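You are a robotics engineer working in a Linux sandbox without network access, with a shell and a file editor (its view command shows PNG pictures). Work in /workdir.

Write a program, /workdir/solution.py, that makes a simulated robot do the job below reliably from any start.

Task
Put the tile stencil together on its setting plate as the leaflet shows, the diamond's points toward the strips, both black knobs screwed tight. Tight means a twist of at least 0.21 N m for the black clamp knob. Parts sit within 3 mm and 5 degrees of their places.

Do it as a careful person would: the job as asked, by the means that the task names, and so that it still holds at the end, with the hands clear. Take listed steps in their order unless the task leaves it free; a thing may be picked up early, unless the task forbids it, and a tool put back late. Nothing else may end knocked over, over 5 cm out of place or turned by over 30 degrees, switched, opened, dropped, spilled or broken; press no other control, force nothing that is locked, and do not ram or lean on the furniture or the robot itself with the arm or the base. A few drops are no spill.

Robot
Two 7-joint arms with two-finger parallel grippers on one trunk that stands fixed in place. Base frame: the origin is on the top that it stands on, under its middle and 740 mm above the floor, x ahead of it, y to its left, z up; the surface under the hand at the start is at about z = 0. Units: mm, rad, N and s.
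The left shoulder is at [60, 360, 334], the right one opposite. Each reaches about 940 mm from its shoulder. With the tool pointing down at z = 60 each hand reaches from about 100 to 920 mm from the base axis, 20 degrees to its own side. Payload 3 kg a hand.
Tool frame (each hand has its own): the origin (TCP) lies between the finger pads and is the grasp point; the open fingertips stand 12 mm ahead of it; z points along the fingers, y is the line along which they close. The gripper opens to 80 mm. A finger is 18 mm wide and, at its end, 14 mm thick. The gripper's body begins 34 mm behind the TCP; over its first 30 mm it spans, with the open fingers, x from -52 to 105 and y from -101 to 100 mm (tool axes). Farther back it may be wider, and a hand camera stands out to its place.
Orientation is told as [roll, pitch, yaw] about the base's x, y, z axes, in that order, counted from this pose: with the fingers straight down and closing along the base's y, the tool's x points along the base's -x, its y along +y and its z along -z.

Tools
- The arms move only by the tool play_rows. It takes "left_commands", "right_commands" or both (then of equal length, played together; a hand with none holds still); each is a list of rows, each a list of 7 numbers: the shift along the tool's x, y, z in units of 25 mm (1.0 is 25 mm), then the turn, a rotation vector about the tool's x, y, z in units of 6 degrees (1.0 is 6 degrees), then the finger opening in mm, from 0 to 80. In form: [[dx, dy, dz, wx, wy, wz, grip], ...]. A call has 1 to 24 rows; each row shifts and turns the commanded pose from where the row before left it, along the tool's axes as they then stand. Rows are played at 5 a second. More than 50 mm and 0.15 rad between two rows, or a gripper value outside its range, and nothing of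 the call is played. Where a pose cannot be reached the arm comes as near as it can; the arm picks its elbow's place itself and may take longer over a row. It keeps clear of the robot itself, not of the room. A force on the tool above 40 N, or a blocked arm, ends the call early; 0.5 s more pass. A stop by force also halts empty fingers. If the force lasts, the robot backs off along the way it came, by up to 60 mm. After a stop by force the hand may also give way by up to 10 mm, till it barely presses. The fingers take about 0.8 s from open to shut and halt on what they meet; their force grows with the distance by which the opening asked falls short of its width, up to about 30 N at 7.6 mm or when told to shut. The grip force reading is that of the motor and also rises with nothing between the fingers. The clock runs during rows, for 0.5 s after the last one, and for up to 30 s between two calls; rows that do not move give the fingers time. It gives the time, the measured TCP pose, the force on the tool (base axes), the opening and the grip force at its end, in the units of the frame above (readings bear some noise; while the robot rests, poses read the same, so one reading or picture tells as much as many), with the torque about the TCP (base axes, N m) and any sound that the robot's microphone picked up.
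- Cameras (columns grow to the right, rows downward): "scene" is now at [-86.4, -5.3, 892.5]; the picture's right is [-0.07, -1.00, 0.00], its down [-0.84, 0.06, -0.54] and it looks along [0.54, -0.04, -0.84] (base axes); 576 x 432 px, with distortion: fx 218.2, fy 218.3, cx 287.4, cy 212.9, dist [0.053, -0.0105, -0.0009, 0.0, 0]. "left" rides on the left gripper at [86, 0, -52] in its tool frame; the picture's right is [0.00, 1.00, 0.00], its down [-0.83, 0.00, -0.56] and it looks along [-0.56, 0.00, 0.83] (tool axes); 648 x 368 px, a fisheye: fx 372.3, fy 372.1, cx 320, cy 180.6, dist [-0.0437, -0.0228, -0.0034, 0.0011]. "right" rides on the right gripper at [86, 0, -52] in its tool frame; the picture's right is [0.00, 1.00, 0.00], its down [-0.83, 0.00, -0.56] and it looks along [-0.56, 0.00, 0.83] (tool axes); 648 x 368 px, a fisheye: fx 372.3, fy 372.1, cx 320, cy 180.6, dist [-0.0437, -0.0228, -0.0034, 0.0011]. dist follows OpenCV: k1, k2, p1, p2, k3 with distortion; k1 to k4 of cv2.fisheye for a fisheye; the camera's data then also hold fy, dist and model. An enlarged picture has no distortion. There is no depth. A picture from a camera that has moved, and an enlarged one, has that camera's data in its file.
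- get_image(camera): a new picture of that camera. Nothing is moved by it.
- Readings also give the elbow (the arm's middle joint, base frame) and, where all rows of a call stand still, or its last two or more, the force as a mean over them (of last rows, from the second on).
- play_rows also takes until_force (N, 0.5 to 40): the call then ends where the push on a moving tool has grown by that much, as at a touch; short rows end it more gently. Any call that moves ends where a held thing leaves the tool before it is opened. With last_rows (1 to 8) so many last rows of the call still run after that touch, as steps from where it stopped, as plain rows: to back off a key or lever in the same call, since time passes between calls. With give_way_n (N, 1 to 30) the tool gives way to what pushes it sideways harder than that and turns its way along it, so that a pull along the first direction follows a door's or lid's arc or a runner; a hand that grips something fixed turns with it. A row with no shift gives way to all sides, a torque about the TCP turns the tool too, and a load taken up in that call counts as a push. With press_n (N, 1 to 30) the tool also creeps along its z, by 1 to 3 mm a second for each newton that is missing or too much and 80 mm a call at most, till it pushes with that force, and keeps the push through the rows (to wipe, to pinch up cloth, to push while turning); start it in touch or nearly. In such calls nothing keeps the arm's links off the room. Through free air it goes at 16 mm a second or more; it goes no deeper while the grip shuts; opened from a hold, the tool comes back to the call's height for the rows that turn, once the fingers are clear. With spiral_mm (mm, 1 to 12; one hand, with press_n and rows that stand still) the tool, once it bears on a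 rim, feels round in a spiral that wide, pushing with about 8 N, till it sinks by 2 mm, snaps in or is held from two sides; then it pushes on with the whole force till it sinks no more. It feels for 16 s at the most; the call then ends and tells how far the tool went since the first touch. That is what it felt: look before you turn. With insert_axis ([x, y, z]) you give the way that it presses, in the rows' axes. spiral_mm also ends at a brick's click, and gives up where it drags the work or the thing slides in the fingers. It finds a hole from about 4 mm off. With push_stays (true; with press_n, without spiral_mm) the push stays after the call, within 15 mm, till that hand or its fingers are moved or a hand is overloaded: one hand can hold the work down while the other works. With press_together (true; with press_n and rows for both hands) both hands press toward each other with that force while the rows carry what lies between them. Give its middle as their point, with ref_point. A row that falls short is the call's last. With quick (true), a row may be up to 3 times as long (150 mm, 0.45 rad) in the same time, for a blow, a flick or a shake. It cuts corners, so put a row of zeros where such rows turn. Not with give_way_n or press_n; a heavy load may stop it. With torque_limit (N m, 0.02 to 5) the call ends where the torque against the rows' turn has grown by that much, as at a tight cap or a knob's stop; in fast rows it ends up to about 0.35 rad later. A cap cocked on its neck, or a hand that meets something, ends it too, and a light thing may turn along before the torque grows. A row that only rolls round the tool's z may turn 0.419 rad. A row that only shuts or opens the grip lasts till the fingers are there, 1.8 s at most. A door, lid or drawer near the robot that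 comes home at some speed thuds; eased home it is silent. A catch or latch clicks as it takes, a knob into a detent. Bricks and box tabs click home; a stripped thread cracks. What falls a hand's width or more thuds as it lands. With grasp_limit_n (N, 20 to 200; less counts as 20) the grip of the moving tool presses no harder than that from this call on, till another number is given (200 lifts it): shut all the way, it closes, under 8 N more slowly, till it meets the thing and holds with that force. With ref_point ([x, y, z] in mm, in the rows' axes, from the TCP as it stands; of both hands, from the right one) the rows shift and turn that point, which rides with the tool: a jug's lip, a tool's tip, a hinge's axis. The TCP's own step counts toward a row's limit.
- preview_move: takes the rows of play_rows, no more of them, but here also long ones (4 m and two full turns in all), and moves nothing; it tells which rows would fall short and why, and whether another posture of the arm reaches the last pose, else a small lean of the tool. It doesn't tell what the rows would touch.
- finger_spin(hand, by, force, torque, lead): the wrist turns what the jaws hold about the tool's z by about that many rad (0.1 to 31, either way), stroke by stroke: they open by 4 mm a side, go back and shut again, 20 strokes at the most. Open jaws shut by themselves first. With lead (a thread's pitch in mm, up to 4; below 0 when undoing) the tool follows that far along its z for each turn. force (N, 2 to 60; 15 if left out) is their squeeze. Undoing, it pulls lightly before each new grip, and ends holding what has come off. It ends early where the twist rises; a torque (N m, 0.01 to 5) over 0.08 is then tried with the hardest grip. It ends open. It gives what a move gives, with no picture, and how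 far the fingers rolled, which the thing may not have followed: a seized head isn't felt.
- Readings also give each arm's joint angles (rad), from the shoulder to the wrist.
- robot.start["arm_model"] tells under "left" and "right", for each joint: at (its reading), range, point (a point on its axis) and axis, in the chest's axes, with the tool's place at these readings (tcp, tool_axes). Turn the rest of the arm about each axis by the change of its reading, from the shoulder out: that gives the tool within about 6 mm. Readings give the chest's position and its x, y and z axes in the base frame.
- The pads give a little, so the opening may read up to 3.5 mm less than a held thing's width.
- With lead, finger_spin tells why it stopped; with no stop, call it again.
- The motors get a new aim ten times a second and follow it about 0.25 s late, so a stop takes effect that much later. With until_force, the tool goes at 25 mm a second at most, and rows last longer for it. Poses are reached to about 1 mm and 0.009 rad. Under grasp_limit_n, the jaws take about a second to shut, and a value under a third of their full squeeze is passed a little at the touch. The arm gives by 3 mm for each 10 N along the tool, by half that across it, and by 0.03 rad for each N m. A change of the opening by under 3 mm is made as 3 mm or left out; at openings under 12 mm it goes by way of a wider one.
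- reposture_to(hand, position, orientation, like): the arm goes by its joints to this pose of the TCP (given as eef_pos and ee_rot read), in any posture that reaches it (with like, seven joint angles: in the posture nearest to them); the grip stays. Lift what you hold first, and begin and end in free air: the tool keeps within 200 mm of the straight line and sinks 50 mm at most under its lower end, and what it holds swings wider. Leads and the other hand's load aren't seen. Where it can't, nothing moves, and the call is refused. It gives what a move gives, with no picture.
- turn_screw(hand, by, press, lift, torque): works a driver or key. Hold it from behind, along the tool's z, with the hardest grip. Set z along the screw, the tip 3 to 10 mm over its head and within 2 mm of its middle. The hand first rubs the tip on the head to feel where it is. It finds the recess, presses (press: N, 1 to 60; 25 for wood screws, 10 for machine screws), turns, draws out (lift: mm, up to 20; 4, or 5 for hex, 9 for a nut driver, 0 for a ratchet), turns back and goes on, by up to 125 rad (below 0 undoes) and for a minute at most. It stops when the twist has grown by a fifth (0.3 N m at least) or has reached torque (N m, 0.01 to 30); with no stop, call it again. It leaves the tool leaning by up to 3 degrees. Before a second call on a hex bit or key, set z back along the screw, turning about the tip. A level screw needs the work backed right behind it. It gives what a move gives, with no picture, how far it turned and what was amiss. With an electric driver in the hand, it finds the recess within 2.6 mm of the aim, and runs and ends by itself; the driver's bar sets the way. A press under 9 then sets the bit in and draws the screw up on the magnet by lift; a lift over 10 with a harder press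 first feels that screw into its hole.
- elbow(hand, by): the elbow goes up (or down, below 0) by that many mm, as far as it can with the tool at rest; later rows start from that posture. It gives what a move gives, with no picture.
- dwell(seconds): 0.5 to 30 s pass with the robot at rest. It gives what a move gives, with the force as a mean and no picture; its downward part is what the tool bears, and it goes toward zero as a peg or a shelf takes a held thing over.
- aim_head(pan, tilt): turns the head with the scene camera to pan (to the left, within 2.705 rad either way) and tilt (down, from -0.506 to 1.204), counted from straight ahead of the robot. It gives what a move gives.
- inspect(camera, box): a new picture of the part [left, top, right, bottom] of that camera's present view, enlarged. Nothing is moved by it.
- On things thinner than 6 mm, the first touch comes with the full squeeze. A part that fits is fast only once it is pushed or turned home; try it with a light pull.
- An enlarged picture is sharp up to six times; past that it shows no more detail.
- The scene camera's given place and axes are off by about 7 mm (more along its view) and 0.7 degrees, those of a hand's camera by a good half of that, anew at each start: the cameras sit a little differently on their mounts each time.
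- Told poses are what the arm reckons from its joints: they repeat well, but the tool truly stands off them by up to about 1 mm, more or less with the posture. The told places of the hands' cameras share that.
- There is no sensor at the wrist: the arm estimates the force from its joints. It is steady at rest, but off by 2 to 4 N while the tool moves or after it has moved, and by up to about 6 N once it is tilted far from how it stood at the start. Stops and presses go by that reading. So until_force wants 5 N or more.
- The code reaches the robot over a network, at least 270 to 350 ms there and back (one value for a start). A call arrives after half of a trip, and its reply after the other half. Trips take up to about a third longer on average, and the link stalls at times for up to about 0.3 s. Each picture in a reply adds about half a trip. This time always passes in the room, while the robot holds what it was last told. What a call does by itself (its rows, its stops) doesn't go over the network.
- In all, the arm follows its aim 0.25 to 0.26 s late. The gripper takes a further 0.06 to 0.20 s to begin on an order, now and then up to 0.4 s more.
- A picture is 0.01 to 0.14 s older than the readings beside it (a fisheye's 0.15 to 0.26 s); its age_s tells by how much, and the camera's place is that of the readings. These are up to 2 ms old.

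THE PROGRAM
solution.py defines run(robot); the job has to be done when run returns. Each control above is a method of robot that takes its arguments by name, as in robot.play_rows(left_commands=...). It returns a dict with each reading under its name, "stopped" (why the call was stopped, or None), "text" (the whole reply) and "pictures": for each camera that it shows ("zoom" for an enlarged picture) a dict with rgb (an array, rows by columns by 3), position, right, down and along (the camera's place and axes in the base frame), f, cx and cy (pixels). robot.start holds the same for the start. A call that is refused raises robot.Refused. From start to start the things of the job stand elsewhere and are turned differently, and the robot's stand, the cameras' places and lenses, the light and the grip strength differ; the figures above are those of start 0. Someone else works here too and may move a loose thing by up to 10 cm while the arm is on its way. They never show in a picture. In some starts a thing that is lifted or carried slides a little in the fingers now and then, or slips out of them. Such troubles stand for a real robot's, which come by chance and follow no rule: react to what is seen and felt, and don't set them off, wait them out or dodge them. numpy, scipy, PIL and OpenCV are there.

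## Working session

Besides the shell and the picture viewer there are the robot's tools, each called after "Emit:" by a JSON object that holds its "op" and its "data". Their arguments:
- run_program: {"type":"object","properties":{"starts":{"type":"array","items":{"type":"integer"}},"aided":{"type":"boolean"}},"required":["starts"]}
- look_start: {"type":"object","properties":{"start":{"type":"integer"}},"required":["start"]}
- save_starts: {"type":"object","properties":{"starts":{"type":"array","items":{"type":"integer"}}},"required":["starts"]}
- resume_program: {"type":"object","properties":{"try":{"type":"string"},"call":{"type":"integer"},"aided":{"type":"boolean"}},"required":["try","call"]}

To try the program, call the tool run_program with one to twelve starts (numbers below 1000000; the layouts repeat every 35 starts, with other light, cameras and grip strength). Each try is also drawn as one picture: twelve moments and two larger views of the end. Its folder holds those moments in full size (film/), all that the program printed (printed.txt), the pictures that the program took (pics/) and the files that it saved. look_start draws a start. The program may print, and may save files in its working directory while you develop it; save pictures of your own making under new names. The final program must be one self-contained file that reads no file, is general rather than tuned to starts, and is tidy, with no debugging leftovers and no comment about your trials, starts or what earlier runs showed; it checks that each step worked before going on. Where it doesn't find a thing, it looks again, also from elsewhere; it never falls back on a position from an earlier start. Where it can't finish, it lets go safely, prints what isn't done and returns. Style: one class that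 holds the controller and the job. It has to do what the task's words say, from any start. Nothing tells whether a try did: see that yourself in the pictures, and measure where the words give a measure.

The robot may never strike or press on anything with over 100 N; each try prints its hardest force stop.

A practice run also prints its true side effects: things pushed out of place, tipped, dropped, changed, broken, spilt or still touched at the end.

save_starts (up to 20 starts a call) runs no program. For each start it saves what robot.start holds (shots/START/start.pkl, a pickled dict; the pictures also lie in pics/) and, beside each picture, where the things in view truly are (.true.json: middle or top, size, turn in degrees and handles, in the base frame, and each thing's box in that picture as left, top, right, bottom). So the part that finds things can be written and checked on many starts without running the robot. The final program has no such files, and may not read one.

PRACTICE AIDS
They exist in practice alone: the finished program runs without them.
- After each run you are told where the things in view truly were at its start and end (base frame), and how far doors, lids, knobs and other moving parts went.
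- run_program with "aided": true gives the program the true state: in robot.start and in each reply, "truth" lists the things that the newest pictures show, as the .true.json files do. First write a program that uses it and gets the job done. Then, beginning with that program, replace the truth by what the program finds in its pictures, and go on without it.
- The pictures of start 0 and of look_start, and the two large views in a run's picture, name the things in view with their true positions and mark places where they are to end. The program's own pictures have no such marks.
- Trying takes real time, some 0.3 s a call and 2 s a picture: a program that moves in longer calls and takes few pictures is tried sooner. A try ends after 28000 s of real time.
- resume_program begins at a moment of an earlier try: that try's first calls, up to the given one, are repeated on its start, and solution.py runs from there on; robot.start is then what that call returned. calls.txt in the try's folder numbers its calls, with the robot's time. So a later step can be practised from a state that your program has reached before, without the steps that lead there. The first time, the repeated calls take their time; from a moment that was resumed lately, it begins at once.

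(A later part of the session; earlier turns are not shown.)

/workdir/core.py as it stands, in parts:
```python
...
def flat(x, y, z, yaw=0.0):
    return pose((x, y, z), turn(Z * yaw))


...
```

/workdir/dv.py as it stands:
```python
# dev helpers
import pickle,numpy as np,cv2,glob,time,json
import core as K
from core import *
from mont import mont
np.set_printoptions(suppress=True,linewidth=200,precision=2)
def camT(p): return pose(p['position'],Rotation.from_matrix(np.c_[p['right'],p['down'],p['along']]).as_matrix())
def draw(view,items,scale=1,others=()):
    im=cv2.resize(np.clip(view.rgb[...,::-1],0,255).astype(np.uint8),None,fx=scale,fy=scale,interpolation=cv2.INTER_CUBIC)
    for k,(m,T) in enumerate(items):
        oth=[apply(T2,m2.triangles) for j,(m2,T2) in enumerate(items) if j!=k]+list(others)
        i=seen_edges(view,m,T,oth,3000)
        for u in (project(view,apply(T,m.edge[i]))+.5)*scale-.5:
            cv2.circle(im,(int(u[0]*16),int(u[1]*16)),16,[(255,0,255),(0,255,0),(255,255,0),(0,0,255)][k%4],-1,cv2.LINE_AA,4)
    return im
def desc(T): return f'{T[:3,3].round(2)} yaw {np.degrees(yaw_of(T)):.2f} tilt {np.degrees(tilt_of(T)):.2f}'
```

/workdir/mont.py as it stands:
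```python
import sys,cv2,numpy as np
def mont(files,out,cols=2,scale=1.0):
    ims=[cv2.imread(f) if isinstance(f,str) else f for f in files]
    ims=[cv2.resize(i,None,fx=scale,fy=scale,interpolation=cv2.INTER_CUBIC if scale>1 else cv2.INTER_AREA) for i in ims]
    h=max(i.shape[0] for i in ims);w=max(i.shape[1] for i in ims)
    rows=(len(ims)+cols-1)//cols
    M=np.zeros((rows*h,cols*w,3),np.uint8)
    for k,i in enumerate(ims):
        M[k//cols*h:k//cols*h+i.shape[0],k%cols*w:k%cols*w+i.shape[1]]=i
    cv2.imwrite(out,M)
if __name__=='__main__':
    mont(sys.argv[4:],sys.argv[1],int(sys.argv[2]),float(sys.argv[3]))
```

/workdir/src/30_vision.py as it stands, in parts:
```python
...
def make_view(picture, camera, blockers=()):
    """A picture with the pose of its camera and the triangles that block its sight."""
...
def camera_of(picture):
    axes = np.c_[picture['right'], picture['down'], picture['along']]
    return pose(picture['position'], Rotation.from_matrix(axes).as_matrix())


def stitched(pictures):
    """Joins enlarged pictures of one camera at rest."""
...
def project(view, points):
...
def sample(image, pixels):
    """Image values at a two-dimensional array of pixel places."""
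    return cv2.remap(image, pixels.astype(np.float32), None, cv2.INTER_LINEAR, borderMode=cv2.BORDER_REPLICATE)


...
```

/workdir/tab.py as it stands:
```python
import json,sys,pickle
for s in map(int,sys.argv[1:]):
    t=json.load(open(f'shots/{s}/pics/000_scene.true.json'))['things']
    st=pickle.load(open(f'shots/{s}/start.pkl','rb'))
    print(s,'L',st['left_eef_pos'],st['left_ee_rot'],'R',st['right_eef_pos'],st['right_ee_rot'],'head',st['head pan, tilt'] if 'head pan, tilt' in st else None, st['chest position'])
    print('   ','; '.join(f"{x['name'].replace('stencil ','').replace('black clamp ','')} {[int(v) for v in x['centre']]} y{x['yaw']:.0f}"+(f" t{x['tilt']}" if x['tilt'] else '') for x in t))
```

```bash
cd /workdir && cat src/30_vision.py src/50_hand.py src/60_ctrl.py
```

```text
# ---------------------------------------------------------------- pictures

def make_view(picture, camera, blockers=()):
    """A picture with the pose of its camera and the triangles that block its sight."""
    rgb = picture['rgb'].astype(np.float32)
    corner = 1.0 if picture.get('model') == 'fisheye' else 0.5
    return Record(rgb=cv2.GaussianBlur(rgb, (0, 0), 0.7), camera=camera, eye=camera[:3, 3],
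                  focal=np.array([picture['f'], picture.get('fy', picture['f'])]),
                  middle=np.array([picture['cx'], picture['cy']]) - corner, size=np.array(rgb.shape[1::-1]),
                  lens=picture.get('model'), dist=picture.get('dist'), blockers=list(blockers))


def camera_of(picture):
    axes = np.c_[picture['right'], picture['down'], picture['along']]
    return pose(picture['position'], Rotation.from_matrix(axes).as_matrix())


def stitched(pictures):
    """Joins enlarged pictures of one camera at rest."""
    focal = np.mean([p['f'] for p in pictures])
    spans = [(np.array([(0, 0), p['rgb'].shape[1::-1]]) - (p['cx'], p['cy'])) * focal / p['f'] for p in pictures]
    low, high = np.min(spans, (0, 1)), np.max(spans, (0, 1))
    size = tuple((high - low).astype(int))
    total = np.zeros((*size[::-1], 4), np.float32)
    for picture, span in zip(pictures, spans):
        scale = focal / picture['f']
        warp = np.c_[np.eye(2) * scale, span[0] - low + (scale - 1) / 2]
        layer = np.dstack([picture['rgb'], np.ones(picture['rgb'].shape[:2])]).astype(np.float32)
        total += cv2.warpAffine(layer, warp, size)
    return dict(pictures[0], rgb=total[..., :3] / np.maximum(total[..., 3:], 1e-3), f=focal, cx=-low[0], cy=-low[1])


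def project(view, points):
    local = (points - view.eye) @ view.camera[:3, :3]
    plane = local[..., :2] / np.maximum(local[..., 2:], 1.0)
    if view.lens == 'fisheye':
        radius = np.maximum(norm(plane, axis=-1, keepdims=True), 1e-9)
        angle = np.arctan(radius)
        plane = plane * angle * np.polyval([*view.dist[::-1], 1], np.minimum(angle, 1.2) ** 2) / radius
    elif view.lens:
        squared = np.minimum((plane ** 2).sum(-1, keepdims=True), 4.0)
        plane = plane * np.polyval([view.dist[1], view.dist[0], 1], squared)
    return plane * view.focal + view.middle


def in_picture(view, pixels, margin=3):
    return ((pixels > margin) & (pixels < view.size - 1 - margin)).all(-1)


def sample(image, pixels):
    """Image values at a two-dimensional array of pixel places."""
    return cv2.remap(image, pixels.astype(np.float32), None, cv2.INTER_LINEAR, borderMode=cv2.BORDER_REPLICATE)


def hidden(eye, points, triangles):
    """Which of the points lie behind one of the triangles, seen from the eye."""
    rays = (points - eye).astype(np.float32)
    if not len(rays):
        return np.zeros(0, bool)
    a, b, c = (triangles - eye).astype(np.float32).transpose(1, 0, 2)
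    normal = np.cross(b - a, c - a)
    front = (normal * a).sum(1) < 0
    a, b, c, normal = a[front], b[front], c[front], normal[front]
    rays *= 1 - 0.5 / norm(rays, axis=1, keepdims=True)
    hit = rays @ normal.T < (normal * a).sum(1)
    for first, second in ((a, b), (b, c), (c, a)):
        hit &= rays @ np.cross(first, second).T <= 0
    return hit.any(1)


def thinned(indices, most):
    return indices[np.linspace(0, len(indices) - 1, min(most, len(indices))).astype(int)]


def seen_edges(view, model, place, others, most=600):
    """The indices of the model's edge samples that the view shows."""
    points = apply(place, model.edge)
    facing = np.einsum('nkd,nd->nk', model.flanks, (view.eye - points) @ place[:3, :3]) > 0
    keep = np.where(model.sharp, facing.any(1), facing[:, 0] != facing[:, 1])
    chosen = thinned(np.flatnonzero(keep & in_picture(view, project(view, points))), most)
    triangles = np.concatenate([apply(place, model.triangles), *others, *view.blockers])
    return chosen[~hidden(view.eye, points[chosen], triangles)]


def edge_matches(view, model, place, others, reach):
    """For each visible edge sample, the picture's strongest edges within reach (mm) across it."""
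    chosen = seen_edges(view, model, place, others)
    if len(chosen) < 8:
        return None
    points = apply(place, model.edge[chosen])
    pixels = project(view, points)
    along = unit(project(view, points + 0.1 * model.tangent[chosen] @ place[:3, :3].T) - pixels)
    across = along[:, ::-1] * (1, -1)
    scale = view.focal[0] / norm(points - view.eye, axis=1)
    half = int(np.clip(2 * reach * np.median(scale), 8, 120))
    line = pixels[:, None] + across[:, None] * (np.arange(-half - 2, half + 3) / 2)[None, :, None]
    profile = sum(sample(view.rgb, line + along[:, None] * shift) for shift in (-1.5, 0, 1.5)) / 3
    slope = norm(profile[:, 4:] - profile[:, :-4], axis=2)
    left, peak, right = slope[:, :-2], slope[:, 1:-1], slope[:, 2:]
    contrast = peak / (25 + profile[:, 3:-3].mean(2))
    strength = np.where((peak > left) & (peak >= right), contrast ** 2 / (contrast ** 2 + 0.15 ** 2), 0)
    strength *= np.minimum(1, 3 * peak / (peak.max(1, keepdims=True) + 1e-6))
    shift = (np.arange(1 - half, half) + (left - right) / np.minimum(2 * (left + right - 2 * peak), -1e-6)) / 2
    best = np.argsort(-strength, axis=1)[:, :4]
    return Record(view=view, local=model.edge[chosen], across=across, scale=scale,
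                  target=(pixels * across).sum(1)[:, None] + np.take_along_axis(shift, best, 1),
                  strength=np.take_along_axis(strength, best, 1))


def fit(model, place, views, others=(), reach=3.0, sigma=(20, 20, 20, 0.5, 0.5, 0.5), prior=None):
    """Moves a model until its edges lie on those of the pictures.

    sigma tells how far it may stand off the prior pose. The result holds the pose, the share
    of edges that were met, the number of visible edge samples and the pose's information matrix.
    """
    prior = place if prior is None else prior
    stiffness = np.diag(1 / np.square(sigma))
    result = Record(pose=place, met=0.0, count=0, information=np.zeros((6, 6)))
    for widths in (reach * np.geomspace(0.6, 0.2, 6), reach * np.geomspace(0.25, 0.03, 7)):
        matches = [m for m in (edge_matches(v, model, place, others, 2 * widths[0]) for v in views) if m]
        if not matches:
            return result
        for width in widths:
            centre = apply(place, model.centre)
            information, pull, met = np.zeros((6, 6)), np.zeros(6), []
            for m in matches:
                points = apply(place, m.local)
                spots = (project(m.view, points + 0.1 * np.eye(4, 3, -1)[:, None]) * m.across).sum(2)
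                slope = (spots[1:] - spots[0]).T / 0.1
                jacobian = np.c_[slope, np.cross(points - centre, slope)]
                miss = m.target - spots[0][:, None]
                spread = np.hypot(width * m.scale, 0.6)
                weight = m.strength * np.exp(-0.5 * (miss / spread[:, None]) ** 2)
                weight /= (0.2 + weight.sum(1, keepdims=True)) * 9 * spread[:, None] ** 2
                information += jacobian.T @ (jacobian * weight.sum(1)[:, None])
                pull += jacobian.T @ (weight * miss).sum(1)
                met.append((m.strength * np.exp(-0.5 * (miss / np.hypot(0.2 * m.scale, 0.6)[:, None]) ** 2)).max(1))
            step = np.linalg.solve(information + stiffness, pull + stiffness @ offset(place, prior, model.centre))
            place = nudged(place, step, centre)
        met = np.concatenate(met)
        result = Record(pose=place, met=met.mean(), count=len(met), information=information)
    return result


# ---------------------------------------------------------------- the robot

HANDS = ('left', 'right')
CAMERA = pose((86.4, 0, -52), Rotation.from_matrix([[0, -0.827, -0.562], [1, 0, 0], [0, -0.562, 0.827]]).as_matrix())
PARKED = np.array([-2.3, -0.2, 0, 1.0, 0, 1.8, 0])
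READY = np.array([0.2, -0.45, 0, 2.4, 0, 1.19, 0.2])
HAND_BODY = [((-21, 21), (-101, 101), (-110, -34)), ((-52, -21), (-17, 17), (-82, -44)),
             ((70, 92), (-15, 15), (-82, -47)), ((30, 106), (-15, 15), (-95, -60)), ((-46, 46), (-46, 46), (-230, -100))]


def finger_boxes(opening):
    boxes = []
    for side in (-1, 1):
        for half, inner, outer, zs in ((9, 0, 14, (-6, 12)), (10, 4, 21, (-15, -6)), (10.5, 10, 26, (-34, -15))):
            boxes.append(((-half, half), sorted(side * (opening / 2 + np.array([inner, outer]))), zs))
    return boxes


def finger_triangles(tool, opening):
    faces = np.array([face for box in finger_boxes(opening) for face in block(*box)])
    return apply(tool, np.r_[faces[:, :3], faces[:, [0, 2, 3]]])


def box_distance(points, boxes):
    """From each point to the nearest of the boxes; below zero inside."""
    boxes = np.array(boxes, float)
    beyond = np.abs(points[:, None] - boxes.mean(2)) - (boxes[..., 1] - boxes[..., 0]) / 2
    return (norm(np.maximum(beyond, 0), axis=2) + np.minimum(beyond.max(2), 0)).min(1)


def tool_at(place, yaw=0.0, lean=0.0):
    """A tool pose that points down; a lean above zero lifts the camera's side."""
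    return pose(place, turn(Z * yaw) @ turn(Y * lean) @ TOOL_DOWN)


def raised(transform, height):
    return pose(Z * height) @ transform


def rows_along(start, path, grip, stride, swing=0.14):
    """The rows of play_rows that lead from a pose through the poses of a path."""
    rows = []
    for goal in path:
        whole = inv(start) @ goal
        count = int(max(1, np.ceil(norm(whole[:3, 3]) / stride), np.ceil(norm(turn_of(whole)) / swing)))
        stops = [blend(start, goal, i / count) for i in range(count + 1)]
        for step in (inv(a) @ b for a, b in zip(stops, stops[1:])):
            rows.append([*(step[:3, 3] / 25).tolist(), *(turn_of(step) / np.radians(6)).tolist(), float(grip)])
        start = goal
    return rows


def sweep(start, goal, axis, long_way, stride):
    """Poses from start to goal on an arc round an upright axis, turning the short or the long way."""
    a, b = (complex(*(t[:2, 3] - axis[:2])) for t in (start, goal))
    change = goal[:3, :3] @ start[:3, :3].T
    spin = np.arctan2(change[1, 0] - change[0, 1], change[0, 0] + change[1, 1])
    spin -= long_way * np.copysign(2 * np.pi, spin)
    unspun = flat(0, 0, 0, -spin) @ goal
    arc = np.angle(b / a)
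    length = np.linalg.norm([abs(b) - abs(a), arc * max(abs(a), abs(b)), goal[2, 3] - start[2, 3]])
    count = int(np.ceil(max(length / stride, np.hypot(spin, norm(turn_of(inv(start) @ unspun))) / 0.138, 1)))
    path = []
    for share in np.arange(1, count + 1) / count:
        spot = a * (1 + share * (abs(b / a) - 1)) * np.exp(1j * share * arc)
        place = (axis[0] + spot.real, axis[1] + spot.imag, start[2, 3] + share * (goal[2, 3] - start[2, 3]))
        path.append(pose(place, turn(Z * share * spin) @ blend(start, unspun, share)[:3, :3]))
    return path


def forward(arm, joints):
    """The tool's pose, the joints' axes and a point on each axis."""
    chain, axes, points = np.eye(4), [], []
    for axis, point, angle in zip(arm.axes, arm.points, joints - arm.zero):
        axes.append(chain[:3, :3] @ axis)
        points.append(chain[:3, :3] @ point + chain[:3, 3])
        rotation = turn(axis * angle)
        chain = chain @ pose(point - rotation @ point, rotation)
    return chain @ arm.tool, np.array(axes), np.array(points)


def solve(arm, goal, joints):
    """Joint angles near the given ones that reach a pose with the elbow up, or None."""
    low, high = arm.limits.T + np.array([[1], [-1]]) * (0.1, 0.1, 0.1, 0.05, 0.1, 0.06, 0.15)
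    for attempt in range(30):
        tool, axes, points = forward(arm, joints)
        miss = np.r_[(goal[:3, 3] - tool[:3, 3]) / 300, cv2.Rodrigues(goal[:3, :3] @ tool[:3, :3].T)[0].ravel()]
        if attempt > 1 and np.abs(miss).max() < 2e-3:
            return joints
        jacobian = np.r_[np.cross(axes, tool[:3, 3] - points).T / 300, axes.T]
        drift = -joints * (0, 0, 0.4, 0, 0, 0, 0) * (attempt < 5)
        step = drift + jacobian.T @ np.linalg.solve(jacobian @ jacobian.T + 5e-4 * np.eye(6), miss - jacobian @ drift)
        joints = np.clip(joints + step * min(1, 0.5 / (np.abs(step).max() + 1e-9)), low, high)
    return None


def posture(arm, goal):
    """Joint angles that reach a pose, found without regard to where the arm is now, or None."""
    heading = np.angle(complex(*(goal[:2, 3] - 200 * goal[:2, 2] - arm.points[0, :2])))
    seed = np.array([heading * arm.axes[0, 2], 0.2, 0, 2.1, 0, 0.85, 0])
    tool, axes, _ = forward(arm, seed)
    change = tool[:3, :3].T @ goal[:3, :3]
    roll = np.arctan2(change[1, 0] - change[0, 1], change[0, 0] + change[1, 1]) * np.sign(axes[6] @ tool[:3, 2])
    middle = arm.limits[6].mean()
    seed[6] = (roll - middle + np.pi) % (2 * np.pi) - np.pi + middle
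    return solve(arm, goal, np.clip(seed, *arm.limits.T))


class StencilJob:
    """Controls the arms and cameras, and does the job."""

    def __init__(self, robot):
        self.robot = robot
        self.state = robot.start
        self.arms = {}
        for hand in HANDS:
            model, chest = robot.start['arm_model'][hand], np.array(robot.start['chest position'])
            self.arms[hand] = Record(
                axes=unit(np.array(model['axis'])), points=model['point'] + chest, zero=np.array(model['at']),
                limits=np.array(model['range']), tool=pose(model['tcp'] + chest, np.array(model['tool_axes']).T),
                at=self.told_pose(hand), grip=80.0, parked=False, mount=None, load=None)
        self.things = []

    # ------------------------------------------------------------ moving

    def told_pose(self, hand):
        rotation = Rotation.from_euler('xyz', self.state[hand + '_ee_rot']).as_matrix()
        return pose(self.state[hand + '_eef_pos'], rotation @ TOOL_DOWN)

    def joints(self, hand):
        return np.array(self.state[hand + '_joint angles'])

    def play(self, hand, path, stride=40.0, rest=1, **options):
        """Moves the tool through the poses of a path; tells whether it got to the end."""
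        arm = self.arms[hand]
        rows = rows_along(arm.at, path, arm.grip, stride) + [[0.0] * 6 + [float(arm.grip)]] * rest
        goal = path[-1] if path else arm.at
        for first in range(0, len(rows), 24):
            self.state = self.robot.play_rows(**{hand + '_commands': rows[first:first + 24]}, **options)
            if self.state['stopped'] or 'short' in self.state['text']:
                break
        told = self.told_pose(hand)
        miss = offset(told, goal, (0, 0, 0))
        arrived = not self.state['stopped'] and norm(miss[:3]) < 6 and norm(miss[3:]) < 0.05
        arm.at = goal if arrived else told
        return arrived

    def set_grip(self, hand, opening, **options):
        self.arms[hand].grip = opening
        self.play(hand, [], rest=2, **options)
        return self.state[hand + '_opening']

    def reposture(self, hand, joints):
        goal = forward(self.arms[hand], joints)[0]
        angles = Rotation.from_matrix(goal[:3, :3] @ TOOL_DOWN).as_euler('xyz')
        try:
            self.state = self.robot.reposture_to(hand=hand, position=goal[:3, 3].tolist(),
                                                 orientation=angles.tolist(), like=joints.tolist())
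        except self.robot.Refused:
            return False
        self.arms[hand].at = self.told_pose(hand)
        return not self.state['stopped']
```

View /workdir/start0/pics/000_scene.png

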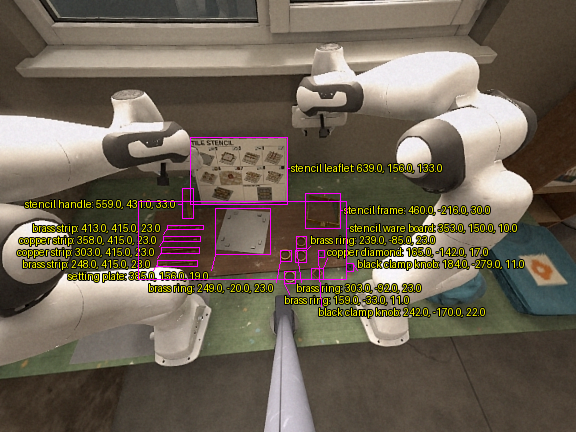

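```bash
cd /workdir && cat solution.py && ls runs && ls runs/008_start0 && python3 tab.py 0 3 4 9 13 17 23 24
```

```text
import sys,os
sys.path.insert(0,'/workdir')
from core import *
import pickle
def run(robot):
    j=StencilJob(robot);shots=[];truth=robot.start['truth'];rng=np.random.default_rng(int(abs(robot.start['left_eef_pos'][0]*10)))
    for h in HANDS:
        j.play(h,[raised(j.arms[h].at,400-j.arms[h].at[2,3])]);j.reposture(h,PARKED)
    p=robot.get_image(camera='scene');truth=p['truth'];p=p['pictures']['scene'];v=make_view(p,camera_of(p));tiles=[]
    for y in (420,60,-300):
        u=project(v,np.array([[x,y+d,0] for x in(90,640) for d in(-170,170)]))
        tiles.append(robot.inspect(camera='scene',box=[*u.min(0).round().astype(int).tolist(),*u.max(0).round().astype(int).tolist()])['pictures']['zoom'])
    h='left';arm=j.arms[h];j.reposture(h,READY)
    th=truth['things'] if isinstance(truth,dict) else truth
    seen=set()
    for t in sorted(th,key=lambda t:-t['centre'][1]):
        if 'leaflet' in t['name'] or 'board' in t['name'] or 'plate' in t['name']: continue
        if t['name'] in seen and not t['tilt']: continue
        seen.add(t['name'])
        c=np.array(t['centre']);yaw=np.angle(complex(c[0]-60,c[1]-360))+rng.uniform(0,1)
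        if 'strip' in t['name']: yaw=np.pi/2*rng.choice([-1,1])
        if 'handle' in t['name']: yaw=0
        g=tool_at(c+Z*(150 if 'frame' in t['name'] else 80),yaw)
        if 'frame' in t['name'] or 'handle' in t['name']: g=g@pose([30,0,0])
        up=raised(g,max(0,130-g[2,3]))
        ok=j.play(h,[raised(arm.at,max(0,130-arm.at[2,3]))]+sweep(raised(arm.at,max(0,130-arm.at[2,3])),up,arm.points[0],0,45)+[g],stride=48,rest=2)
        q=posture(arm,g)
        print(t['name'],c,ok,j.joints(h),None if q is None else q.round(2),'' if ok else j.state['text'][:200].split('clock')[0]+str([k for k in j.state if 'short' in k]))
        shots.append(dict(robot.get_image(camera=h)['pictures'][h],thing=t))
    pickle.dump(dict(tiles=tiles,shots=shots,truth=th,scene=p),open('data.pkl','wb'))
001_start0
004_start1
005_start24
006_start24
007_start24
008_start0
008_start13
008_start17
008_start23
008_start24
008_start3
008_start4
008_start9
calls.txt
data.pkl
film
film.png
pics
printed.txt
solution.py
0 L [475.3, 346.8, 296.4] [0.0, 0.0, 0.0] R [637.9, -175.1, 323.4] [0.0, 0.0, 0.0] head [-0.072, 1.005] [-0.1, 0.0, 333.9]
    setting plate [385, 156, 19] y-10; frame [460, -216, 30] y-12 t6; brass strip [248, 415, 23] y-90; copper strip [303, 415, 23] y-90; brass strip [413, 415, 23] y-90; copper strip [358, 415, 23] y-90; brass ring [239, -85, 23] y-23; brass ring [303, -92, 23] y-90; brass ring [249, -20, 23] y-94; brass ring [159, -33, 11] y54; copper diamond [165, -142, 17] y44 t17; handle [559, 431, 33] y18 t5; knob [184, -279, 11] y-112 t15; knob [242, -170, 22] y-172; leaflet [639, 156, 133] y-92; ware board [353, 150, 10] y-90
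3 L [628.5, 299.3, 339.5] [0.0, 0.0, 0.002] R [528.8, -179.6, 306.0] [0.0, 0.0, 0.0] head [0.009, 1.119] [0.0, 0.0, 334.0]
    setting plate [353, 100, 19] y-90; frame [386, -319, 31] y97; brass strip [248, 365, 23] y-90; copper strip [303, 365, 23] y-90; brass strip [413, 365, 23] y-90; copper strip [358, 365, 23] y-90; brass ring [271, -49, 23] y-146; brass ring [303, -142, 23] y-90; brass ring [196, -41, 23] y173; brass ring [217, -149, 23] y-47; copper diamond [249, -243, 23] y122; handle [513, 441, 37] y-92; knob [141, -239, 10] y94 t180; knob [212, -304, 22] y-123; leaflet [643, 115, 133] y-89; ware board [353, 100, 10] y-90
4 L [514.2, 432.6, 355.3] [0.0, 0.0, 0.0] R [562.2, -72.9, 355.8] [0.0, 0.0, 0.0] head [0.119, 1.093] [-0.1, 0.0, 334.0]
    setting plate [353, 150, 19] y-90; frame [434, -206, 31] y172; brass strip [248, 415, 23] y-90; copper strip [303, 415, 23] y-90; brass strip [413, 415, 23] y-90; copper strip [358, 415, 23] y-90; brass ring [299, 3, 23] y-113; brass ring [272, -96, 23] y50; brass ring [178, -14, 19] y-168 t27; brass ring [171, -99, 18] y-21 t20; copper diamond [176, -178, 18] y-86 t33; handle [559, 472, 25] y-107; knob [262, -193, 22] y-72; knob [158, -262, 10] y-134; leaflet [635, 150, 133] y-90
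9 L [485.1, 362.1, 354.9] [0.0, 0.0, 0.0] R [541.3, -76.7, 293.4] [0.0, 0.0, 0.0] head [0.232, 1.098] [0.0, 0.1, 334.1]
    setting plate [406, 183, 19] y97; frame [464, -194, 31] y98; brass strip [248, 415, 23] y-90; copper strip [303, 415, 23] y-90; brass strip [413, 415, 23] y-90; copper strip [358, 415, 23] y-90; brass ring [282, 22, 23] y-72; brass ring [150, -112, 11] y108; brass ring [138, 16, 11] y89; brass ring [283, -86, 23] y-26; copper diamond [309, -231, 23] y27; handle [531, 465, 35] y-56 t9; knob [160, -174, 10] y-56; knob [162, -273, 10] y28; leaflet [640, 145, 133] y-90; ware board [353, 150, 10] y-90
13 L [574.0, 201.0, 341.3] [0.0, 0.0, 0.0] R [420.3, -319.8, 295.3] [0.0, -0.002, 0.0] head [0.052, 1.073] [-0.0, -0.1, 334.0]
    setting plate [399, 46, 19] y-4; frame [428, -215, 31] y-90; brass strip [248, 315, 23] y-90; copper strip [303, 315, 23] y-90; brass strip [413, 315, 23] y-90; copper strip [358, 315, 23] y-90; brass ring [154, -156, 11] y-142; brass ring [303, -192, 23] y-90; brass ring [298, -121, 23] y48; brass ring [245, -217, 23] y-92; copper diamond [307, -276, 23] y-22; handle [544, 347, 35] y10 t6; knob [207, -308, 22] y-104; knob [207, -381, 11] y138 t13; leaflet [635, 50, 133] y-90; ware board [353, 50, 10] y-90
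17 L [576.7, 202.8, 310.3] [0.0, -0.002, 0.002] R [487.1, -232.2, 259.7] [0.0, 0.003, 0.002] head [0.019, 1.082] [-0.1, -0.1, 333.9]
    setting plate [354, 122, 19] y180; frame [428, -215, 31] y-90; brass strip [248, 315, 23] y-90; copper strip [303, 315, 23] y-90; brass strip [413, 315, 23] y-90; copper strip [358, 315, 23] y-90; brass ring [154, -146, 11] y-75; brass ring [303, -192, 23] y-90; brass ring [231, -120, 23] y-90; brass ring [231, -192, 23] y-90; copper diamond [174, -333, 17] y94 t30; handle [485, 340, 37] y103; knob [143, -254, 10] y-169; knob [244, -248, 22] y-165; leaflet [635, 50, 133] y-90; ware board [353, 50, 10] y-90
23 L [486.2, 277.3, 282.6] [0.0, 0.0, 0.0] R [554.9, -96.7, 318.6] [0.0, 0.0, 0.0] head [0.204, 1.112] [-0.1, 0.0, 334.2]
    setting plate [337, 161, 19] y71; frame [464, -185, 31] y-93; brass strip [248, 415, 23] y-90; copper strip [303, 415, 23] y-90; brass strip [413, 415, 23] y-90; copper strip [358, 415, 23] y-90; brass ring [303, -20, 23] y-90; brass ring [303, -92, 23] y-90; brass ring [158, -40, 11] y33; brass ring [169, -113, 17] y-17 t19; copper diamond [303, -165, 23] y-62; handle [476, 480, 37] y-111; knob [245, -281, 13] y97 t58; knob [221, -217, 22] y80; leaflet [647, 166, 133] y-90; ware board [353, 150, 10] y-90
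24 L [591.5, 298.1, 273.1] [0.0, 0.001, 0.0] R [607.8, -182.2, 311.3] [0.002, 0.0, 0.001] head [0.108, 1.093] [0.1, -0.1, 334.2]
    setting plate [383, 128, 19] y-2; frame [459, -180, 31] y179; brass strip [248, 415, 23] y-90; copper strip [303, 415, 23] y-90; brass strip [413, 415, 23] y-90; copper strip [358, 415, 23] y-90; brass ring [303, -20, 23] y-90; brass ring [135, -80, 11] y-125; brass ring [208, -16, 23] y165; brass ring [298, -101, 23] y141; copper diamond [137, -185, 11] y-62; handle [478, 415, 37] y-90; knob [168, -236, 13] y-99 t90; knob [310, -258, 22] y102; leaflet [637, 166, 133] y-90; ware board [353, 150, 10] y-90
```

```bash
cd /workdir && cat > t1.py <<'E'
from dv import *
ims=[]
for s in (0,3,4,9,13,17,23,24):
    d=pickle.load(open(f'runs/008_start{s}/data.pkl','rb'))
    st=stitched(d['tiles']);print(s,[t['rgb'].shape for t in d['tiles']],[round(t['f']) for t in d['tiles']],st['rgb'].shape,len(d['shots']),[k for k in d['tiles'][0] if k!='rgb'])
    cv2.imwrite(f'v/st{s}.png',st['rgb'][...,::-1])
E
python3 t1.py; python3 mont.py v/m.png 1 1 v/st0.png v/st23.png v/st24.png
```

```text
0 [(435, 576, 3), (435, 576, 3), (435, 576, 3)] [781, 817, 838] (482, 1228, 3) 8 ['position', 'right', 'down', 'along', 'f', 'cx', 'cy', 'age_s']
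3 [(435, 576, 3), (435, 576, 3), (435, 576, 3)] [866, 872, 865] (443, 1248, 3) 7 ['position', 'right', 'down', 'along', 'f', 'cx', 'cy', 'age_s']
4 [(435, 576, 3), (435, 576, 3), (435, 576, 3)] [846, 823, 780] (504, 1202, 3) 9 ['position', 'right', 'down', 'along', 'f', 'cx', 'cy', 'age_s']
9 [(435, 576, 3), (435, 576, 3), (435, 576, 3)] [838, 778, 710] (562, 1145, 3) 7 ['position', 'right', 'down', 'along', 'f', 'cx', 'cy', 'age_s']
13 [(435, 576, 3), (435, 576, 3), (435, 576, 3)] [858, 841, 821] (467, 1230, 3) 8 ['position', 'right', 'down', 'along', 'f', 'cx', 'cy', 'age_s']
17 [(435, 576, 3), (435, 576, 3), (435, 576, 3)] [867, 865, 853] (448, 1248, 3) 7 ['position', 'right', 'down', 'along', 'f', 'cx', 'cy', 'age_s']
23 [(435, 576, 3), (435, 576, 3), (435, 576, 3)] [843, 790, 727] (548, 1157, 3) 9 ['position', 'right', 'down', 'along', 'f', 'cx', 'cy', 'age_s']
24 [(435, 576, 3), (435, 576, 3), (435, 576, 3)] [848, 820, 785] (498, 1204, 3) 7 ['position', 'right', 'down', 'along', 'f', 'cx', 'cy', 'age_s'][ WARN:0@0.588] global loadsave.cpp:1063 imwrite_ Unsupported depth image for selected encoder is fallbacked to CV_8U.
```

View /workdir/v/m.png

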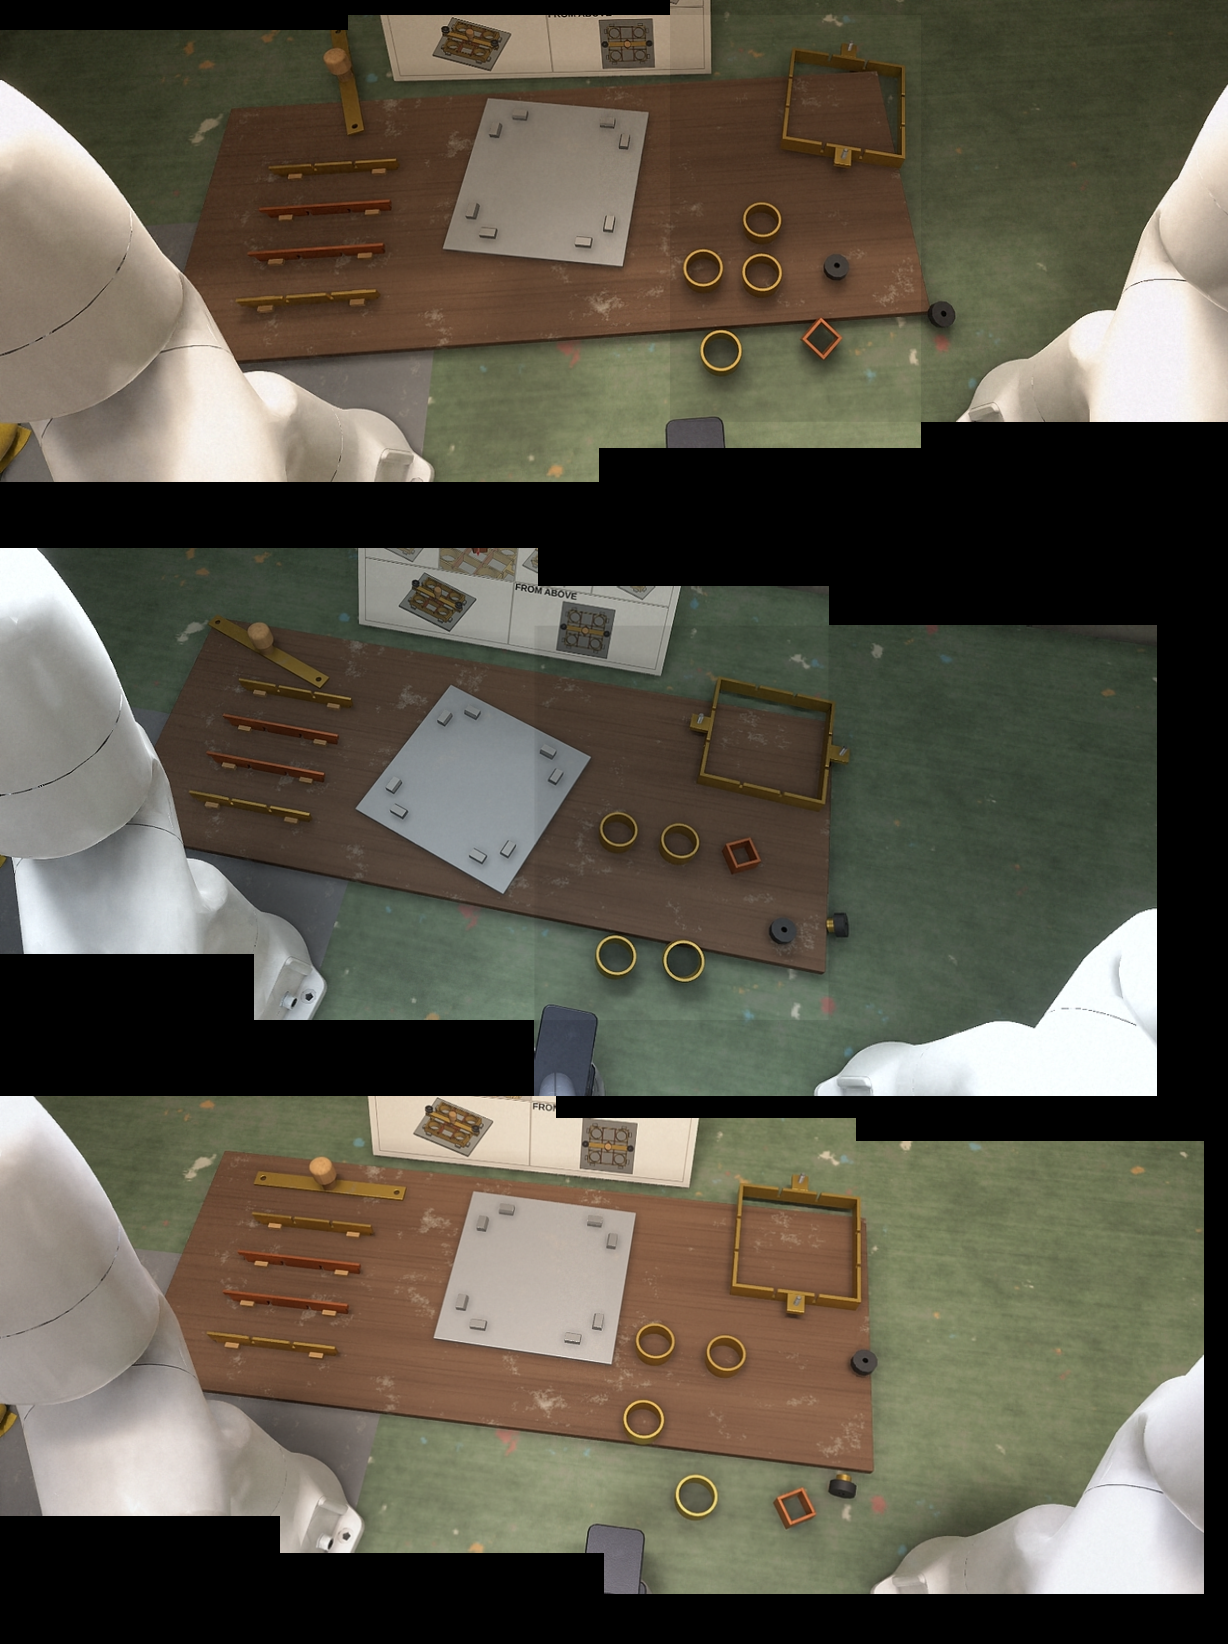

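```bash
cd /workdir && cat > t1.py <<'E'
from dv import *
ims=[]
for s in (0,4,23):
    d=pickle.load(open(f'runs/008_start{s}/data.pkl','rb'))
    ims+=[np.ascontiguousarray(p['rgb'][...,::-1]) for p in d['shots']][:8]
mont(ims,'v/m.png',4,0.65)
E
python3 t1.py
```

```text
(no output)
```

View /workdir/v/m.png

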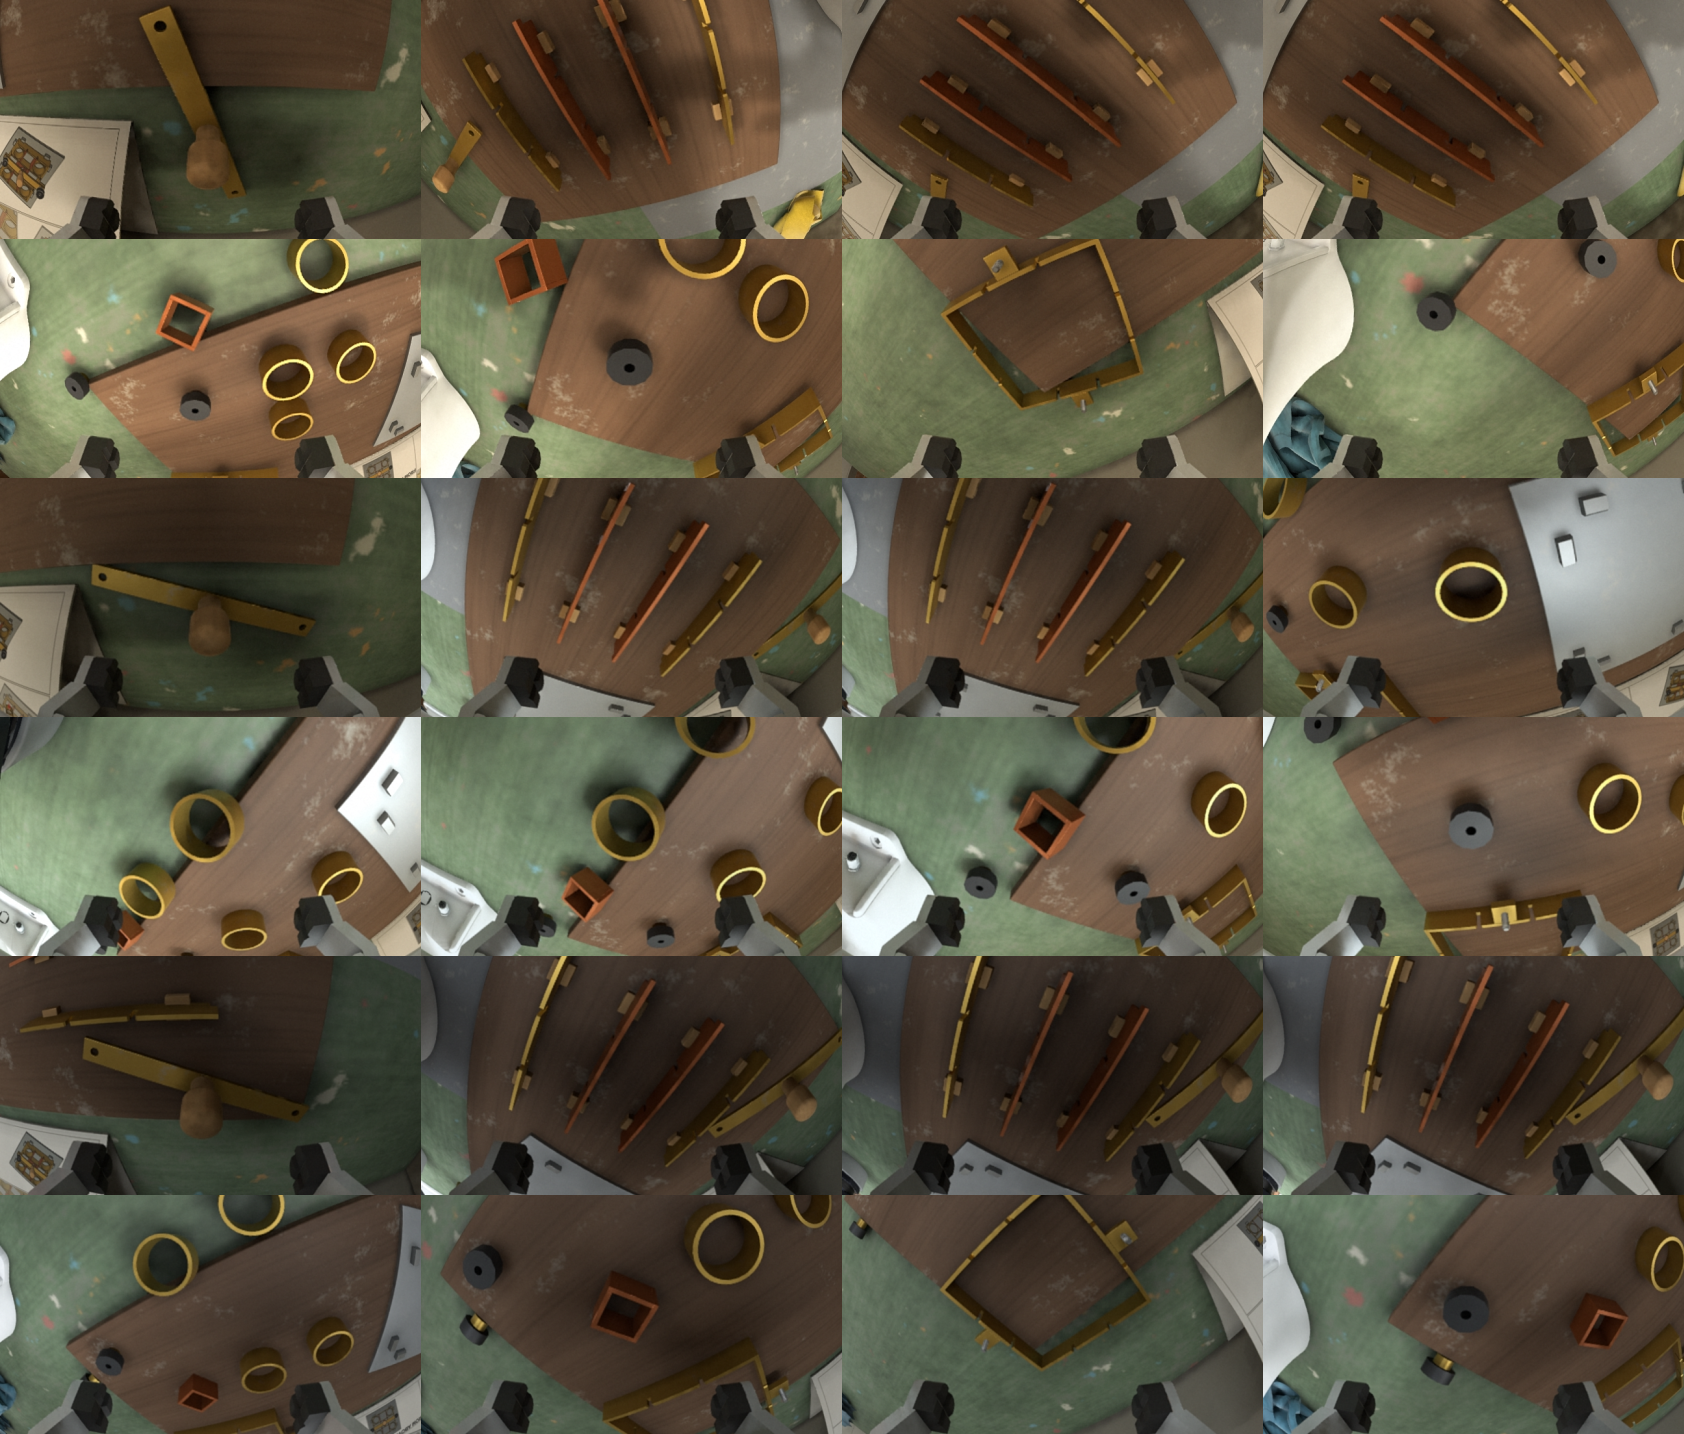

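```bash
cd /workdir && cat > t1.py <<'E'
from dv import *
import matplotlib; matplotlib.use('Agg')
import matplotlib.pyplot as plt
fig,ax=plt.subplots(4,4,figsize=(18,14))
for k,s in enumerate((0,3,4,9,13,17,23,24)):
    d=pickle.load(open(f'runs/008_start{s}/data.pkl','rb'))
    st=stitched(d['tiles']);v=make_view(st,camera_of(st))
    g=np.stack([*np.meshgrid(np.arange(110,540.),np.arange(-300,480.)),np.full((780,430),15.)],-1)
    im=sample(v.rgb,project(v,g)).reshape(-1,3)
    hs=np.concatenate([cv2.GaussianBlur(p['rgb'].astype(np.float32),(0,0),.7)[:300].reshape(-1,3) for p in d['shots']])
    for j,im in enumerate((im,hs)):
        im=im[im.max(1)>20]
        L=np.log(im+4);a=L[:,0]-L[:,1];b=L[:,1]-L[:,2]
        H,xe,ye=np.histogram2d(a,b,bins=120,range=[[-.4,1.1],[-.3,1.5]])
        A=ax.flat[2*k+j];A.imshow(np.log1p(H.T),origin='lower',extent=[-.4,1.1,-.3,1.5],aspect='auto',cmap='turbo');A.set_title(f'{s} '+('scene','hand')[j]);A.grid(alpha=.3)
plt.tight_layout();plt.savefig('v/m.png',dpi=80)
E
python3 t1.py
```

```text
Traceback (most recent call last):
  File "/workdir/t1.py", line 2, in <module>
    import matplotlib; matplotlib.use('Agg')
    ^^^^^^^^^^^^^^^^^
ModuleNotFoundError: No module named 'matplotlib'
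```

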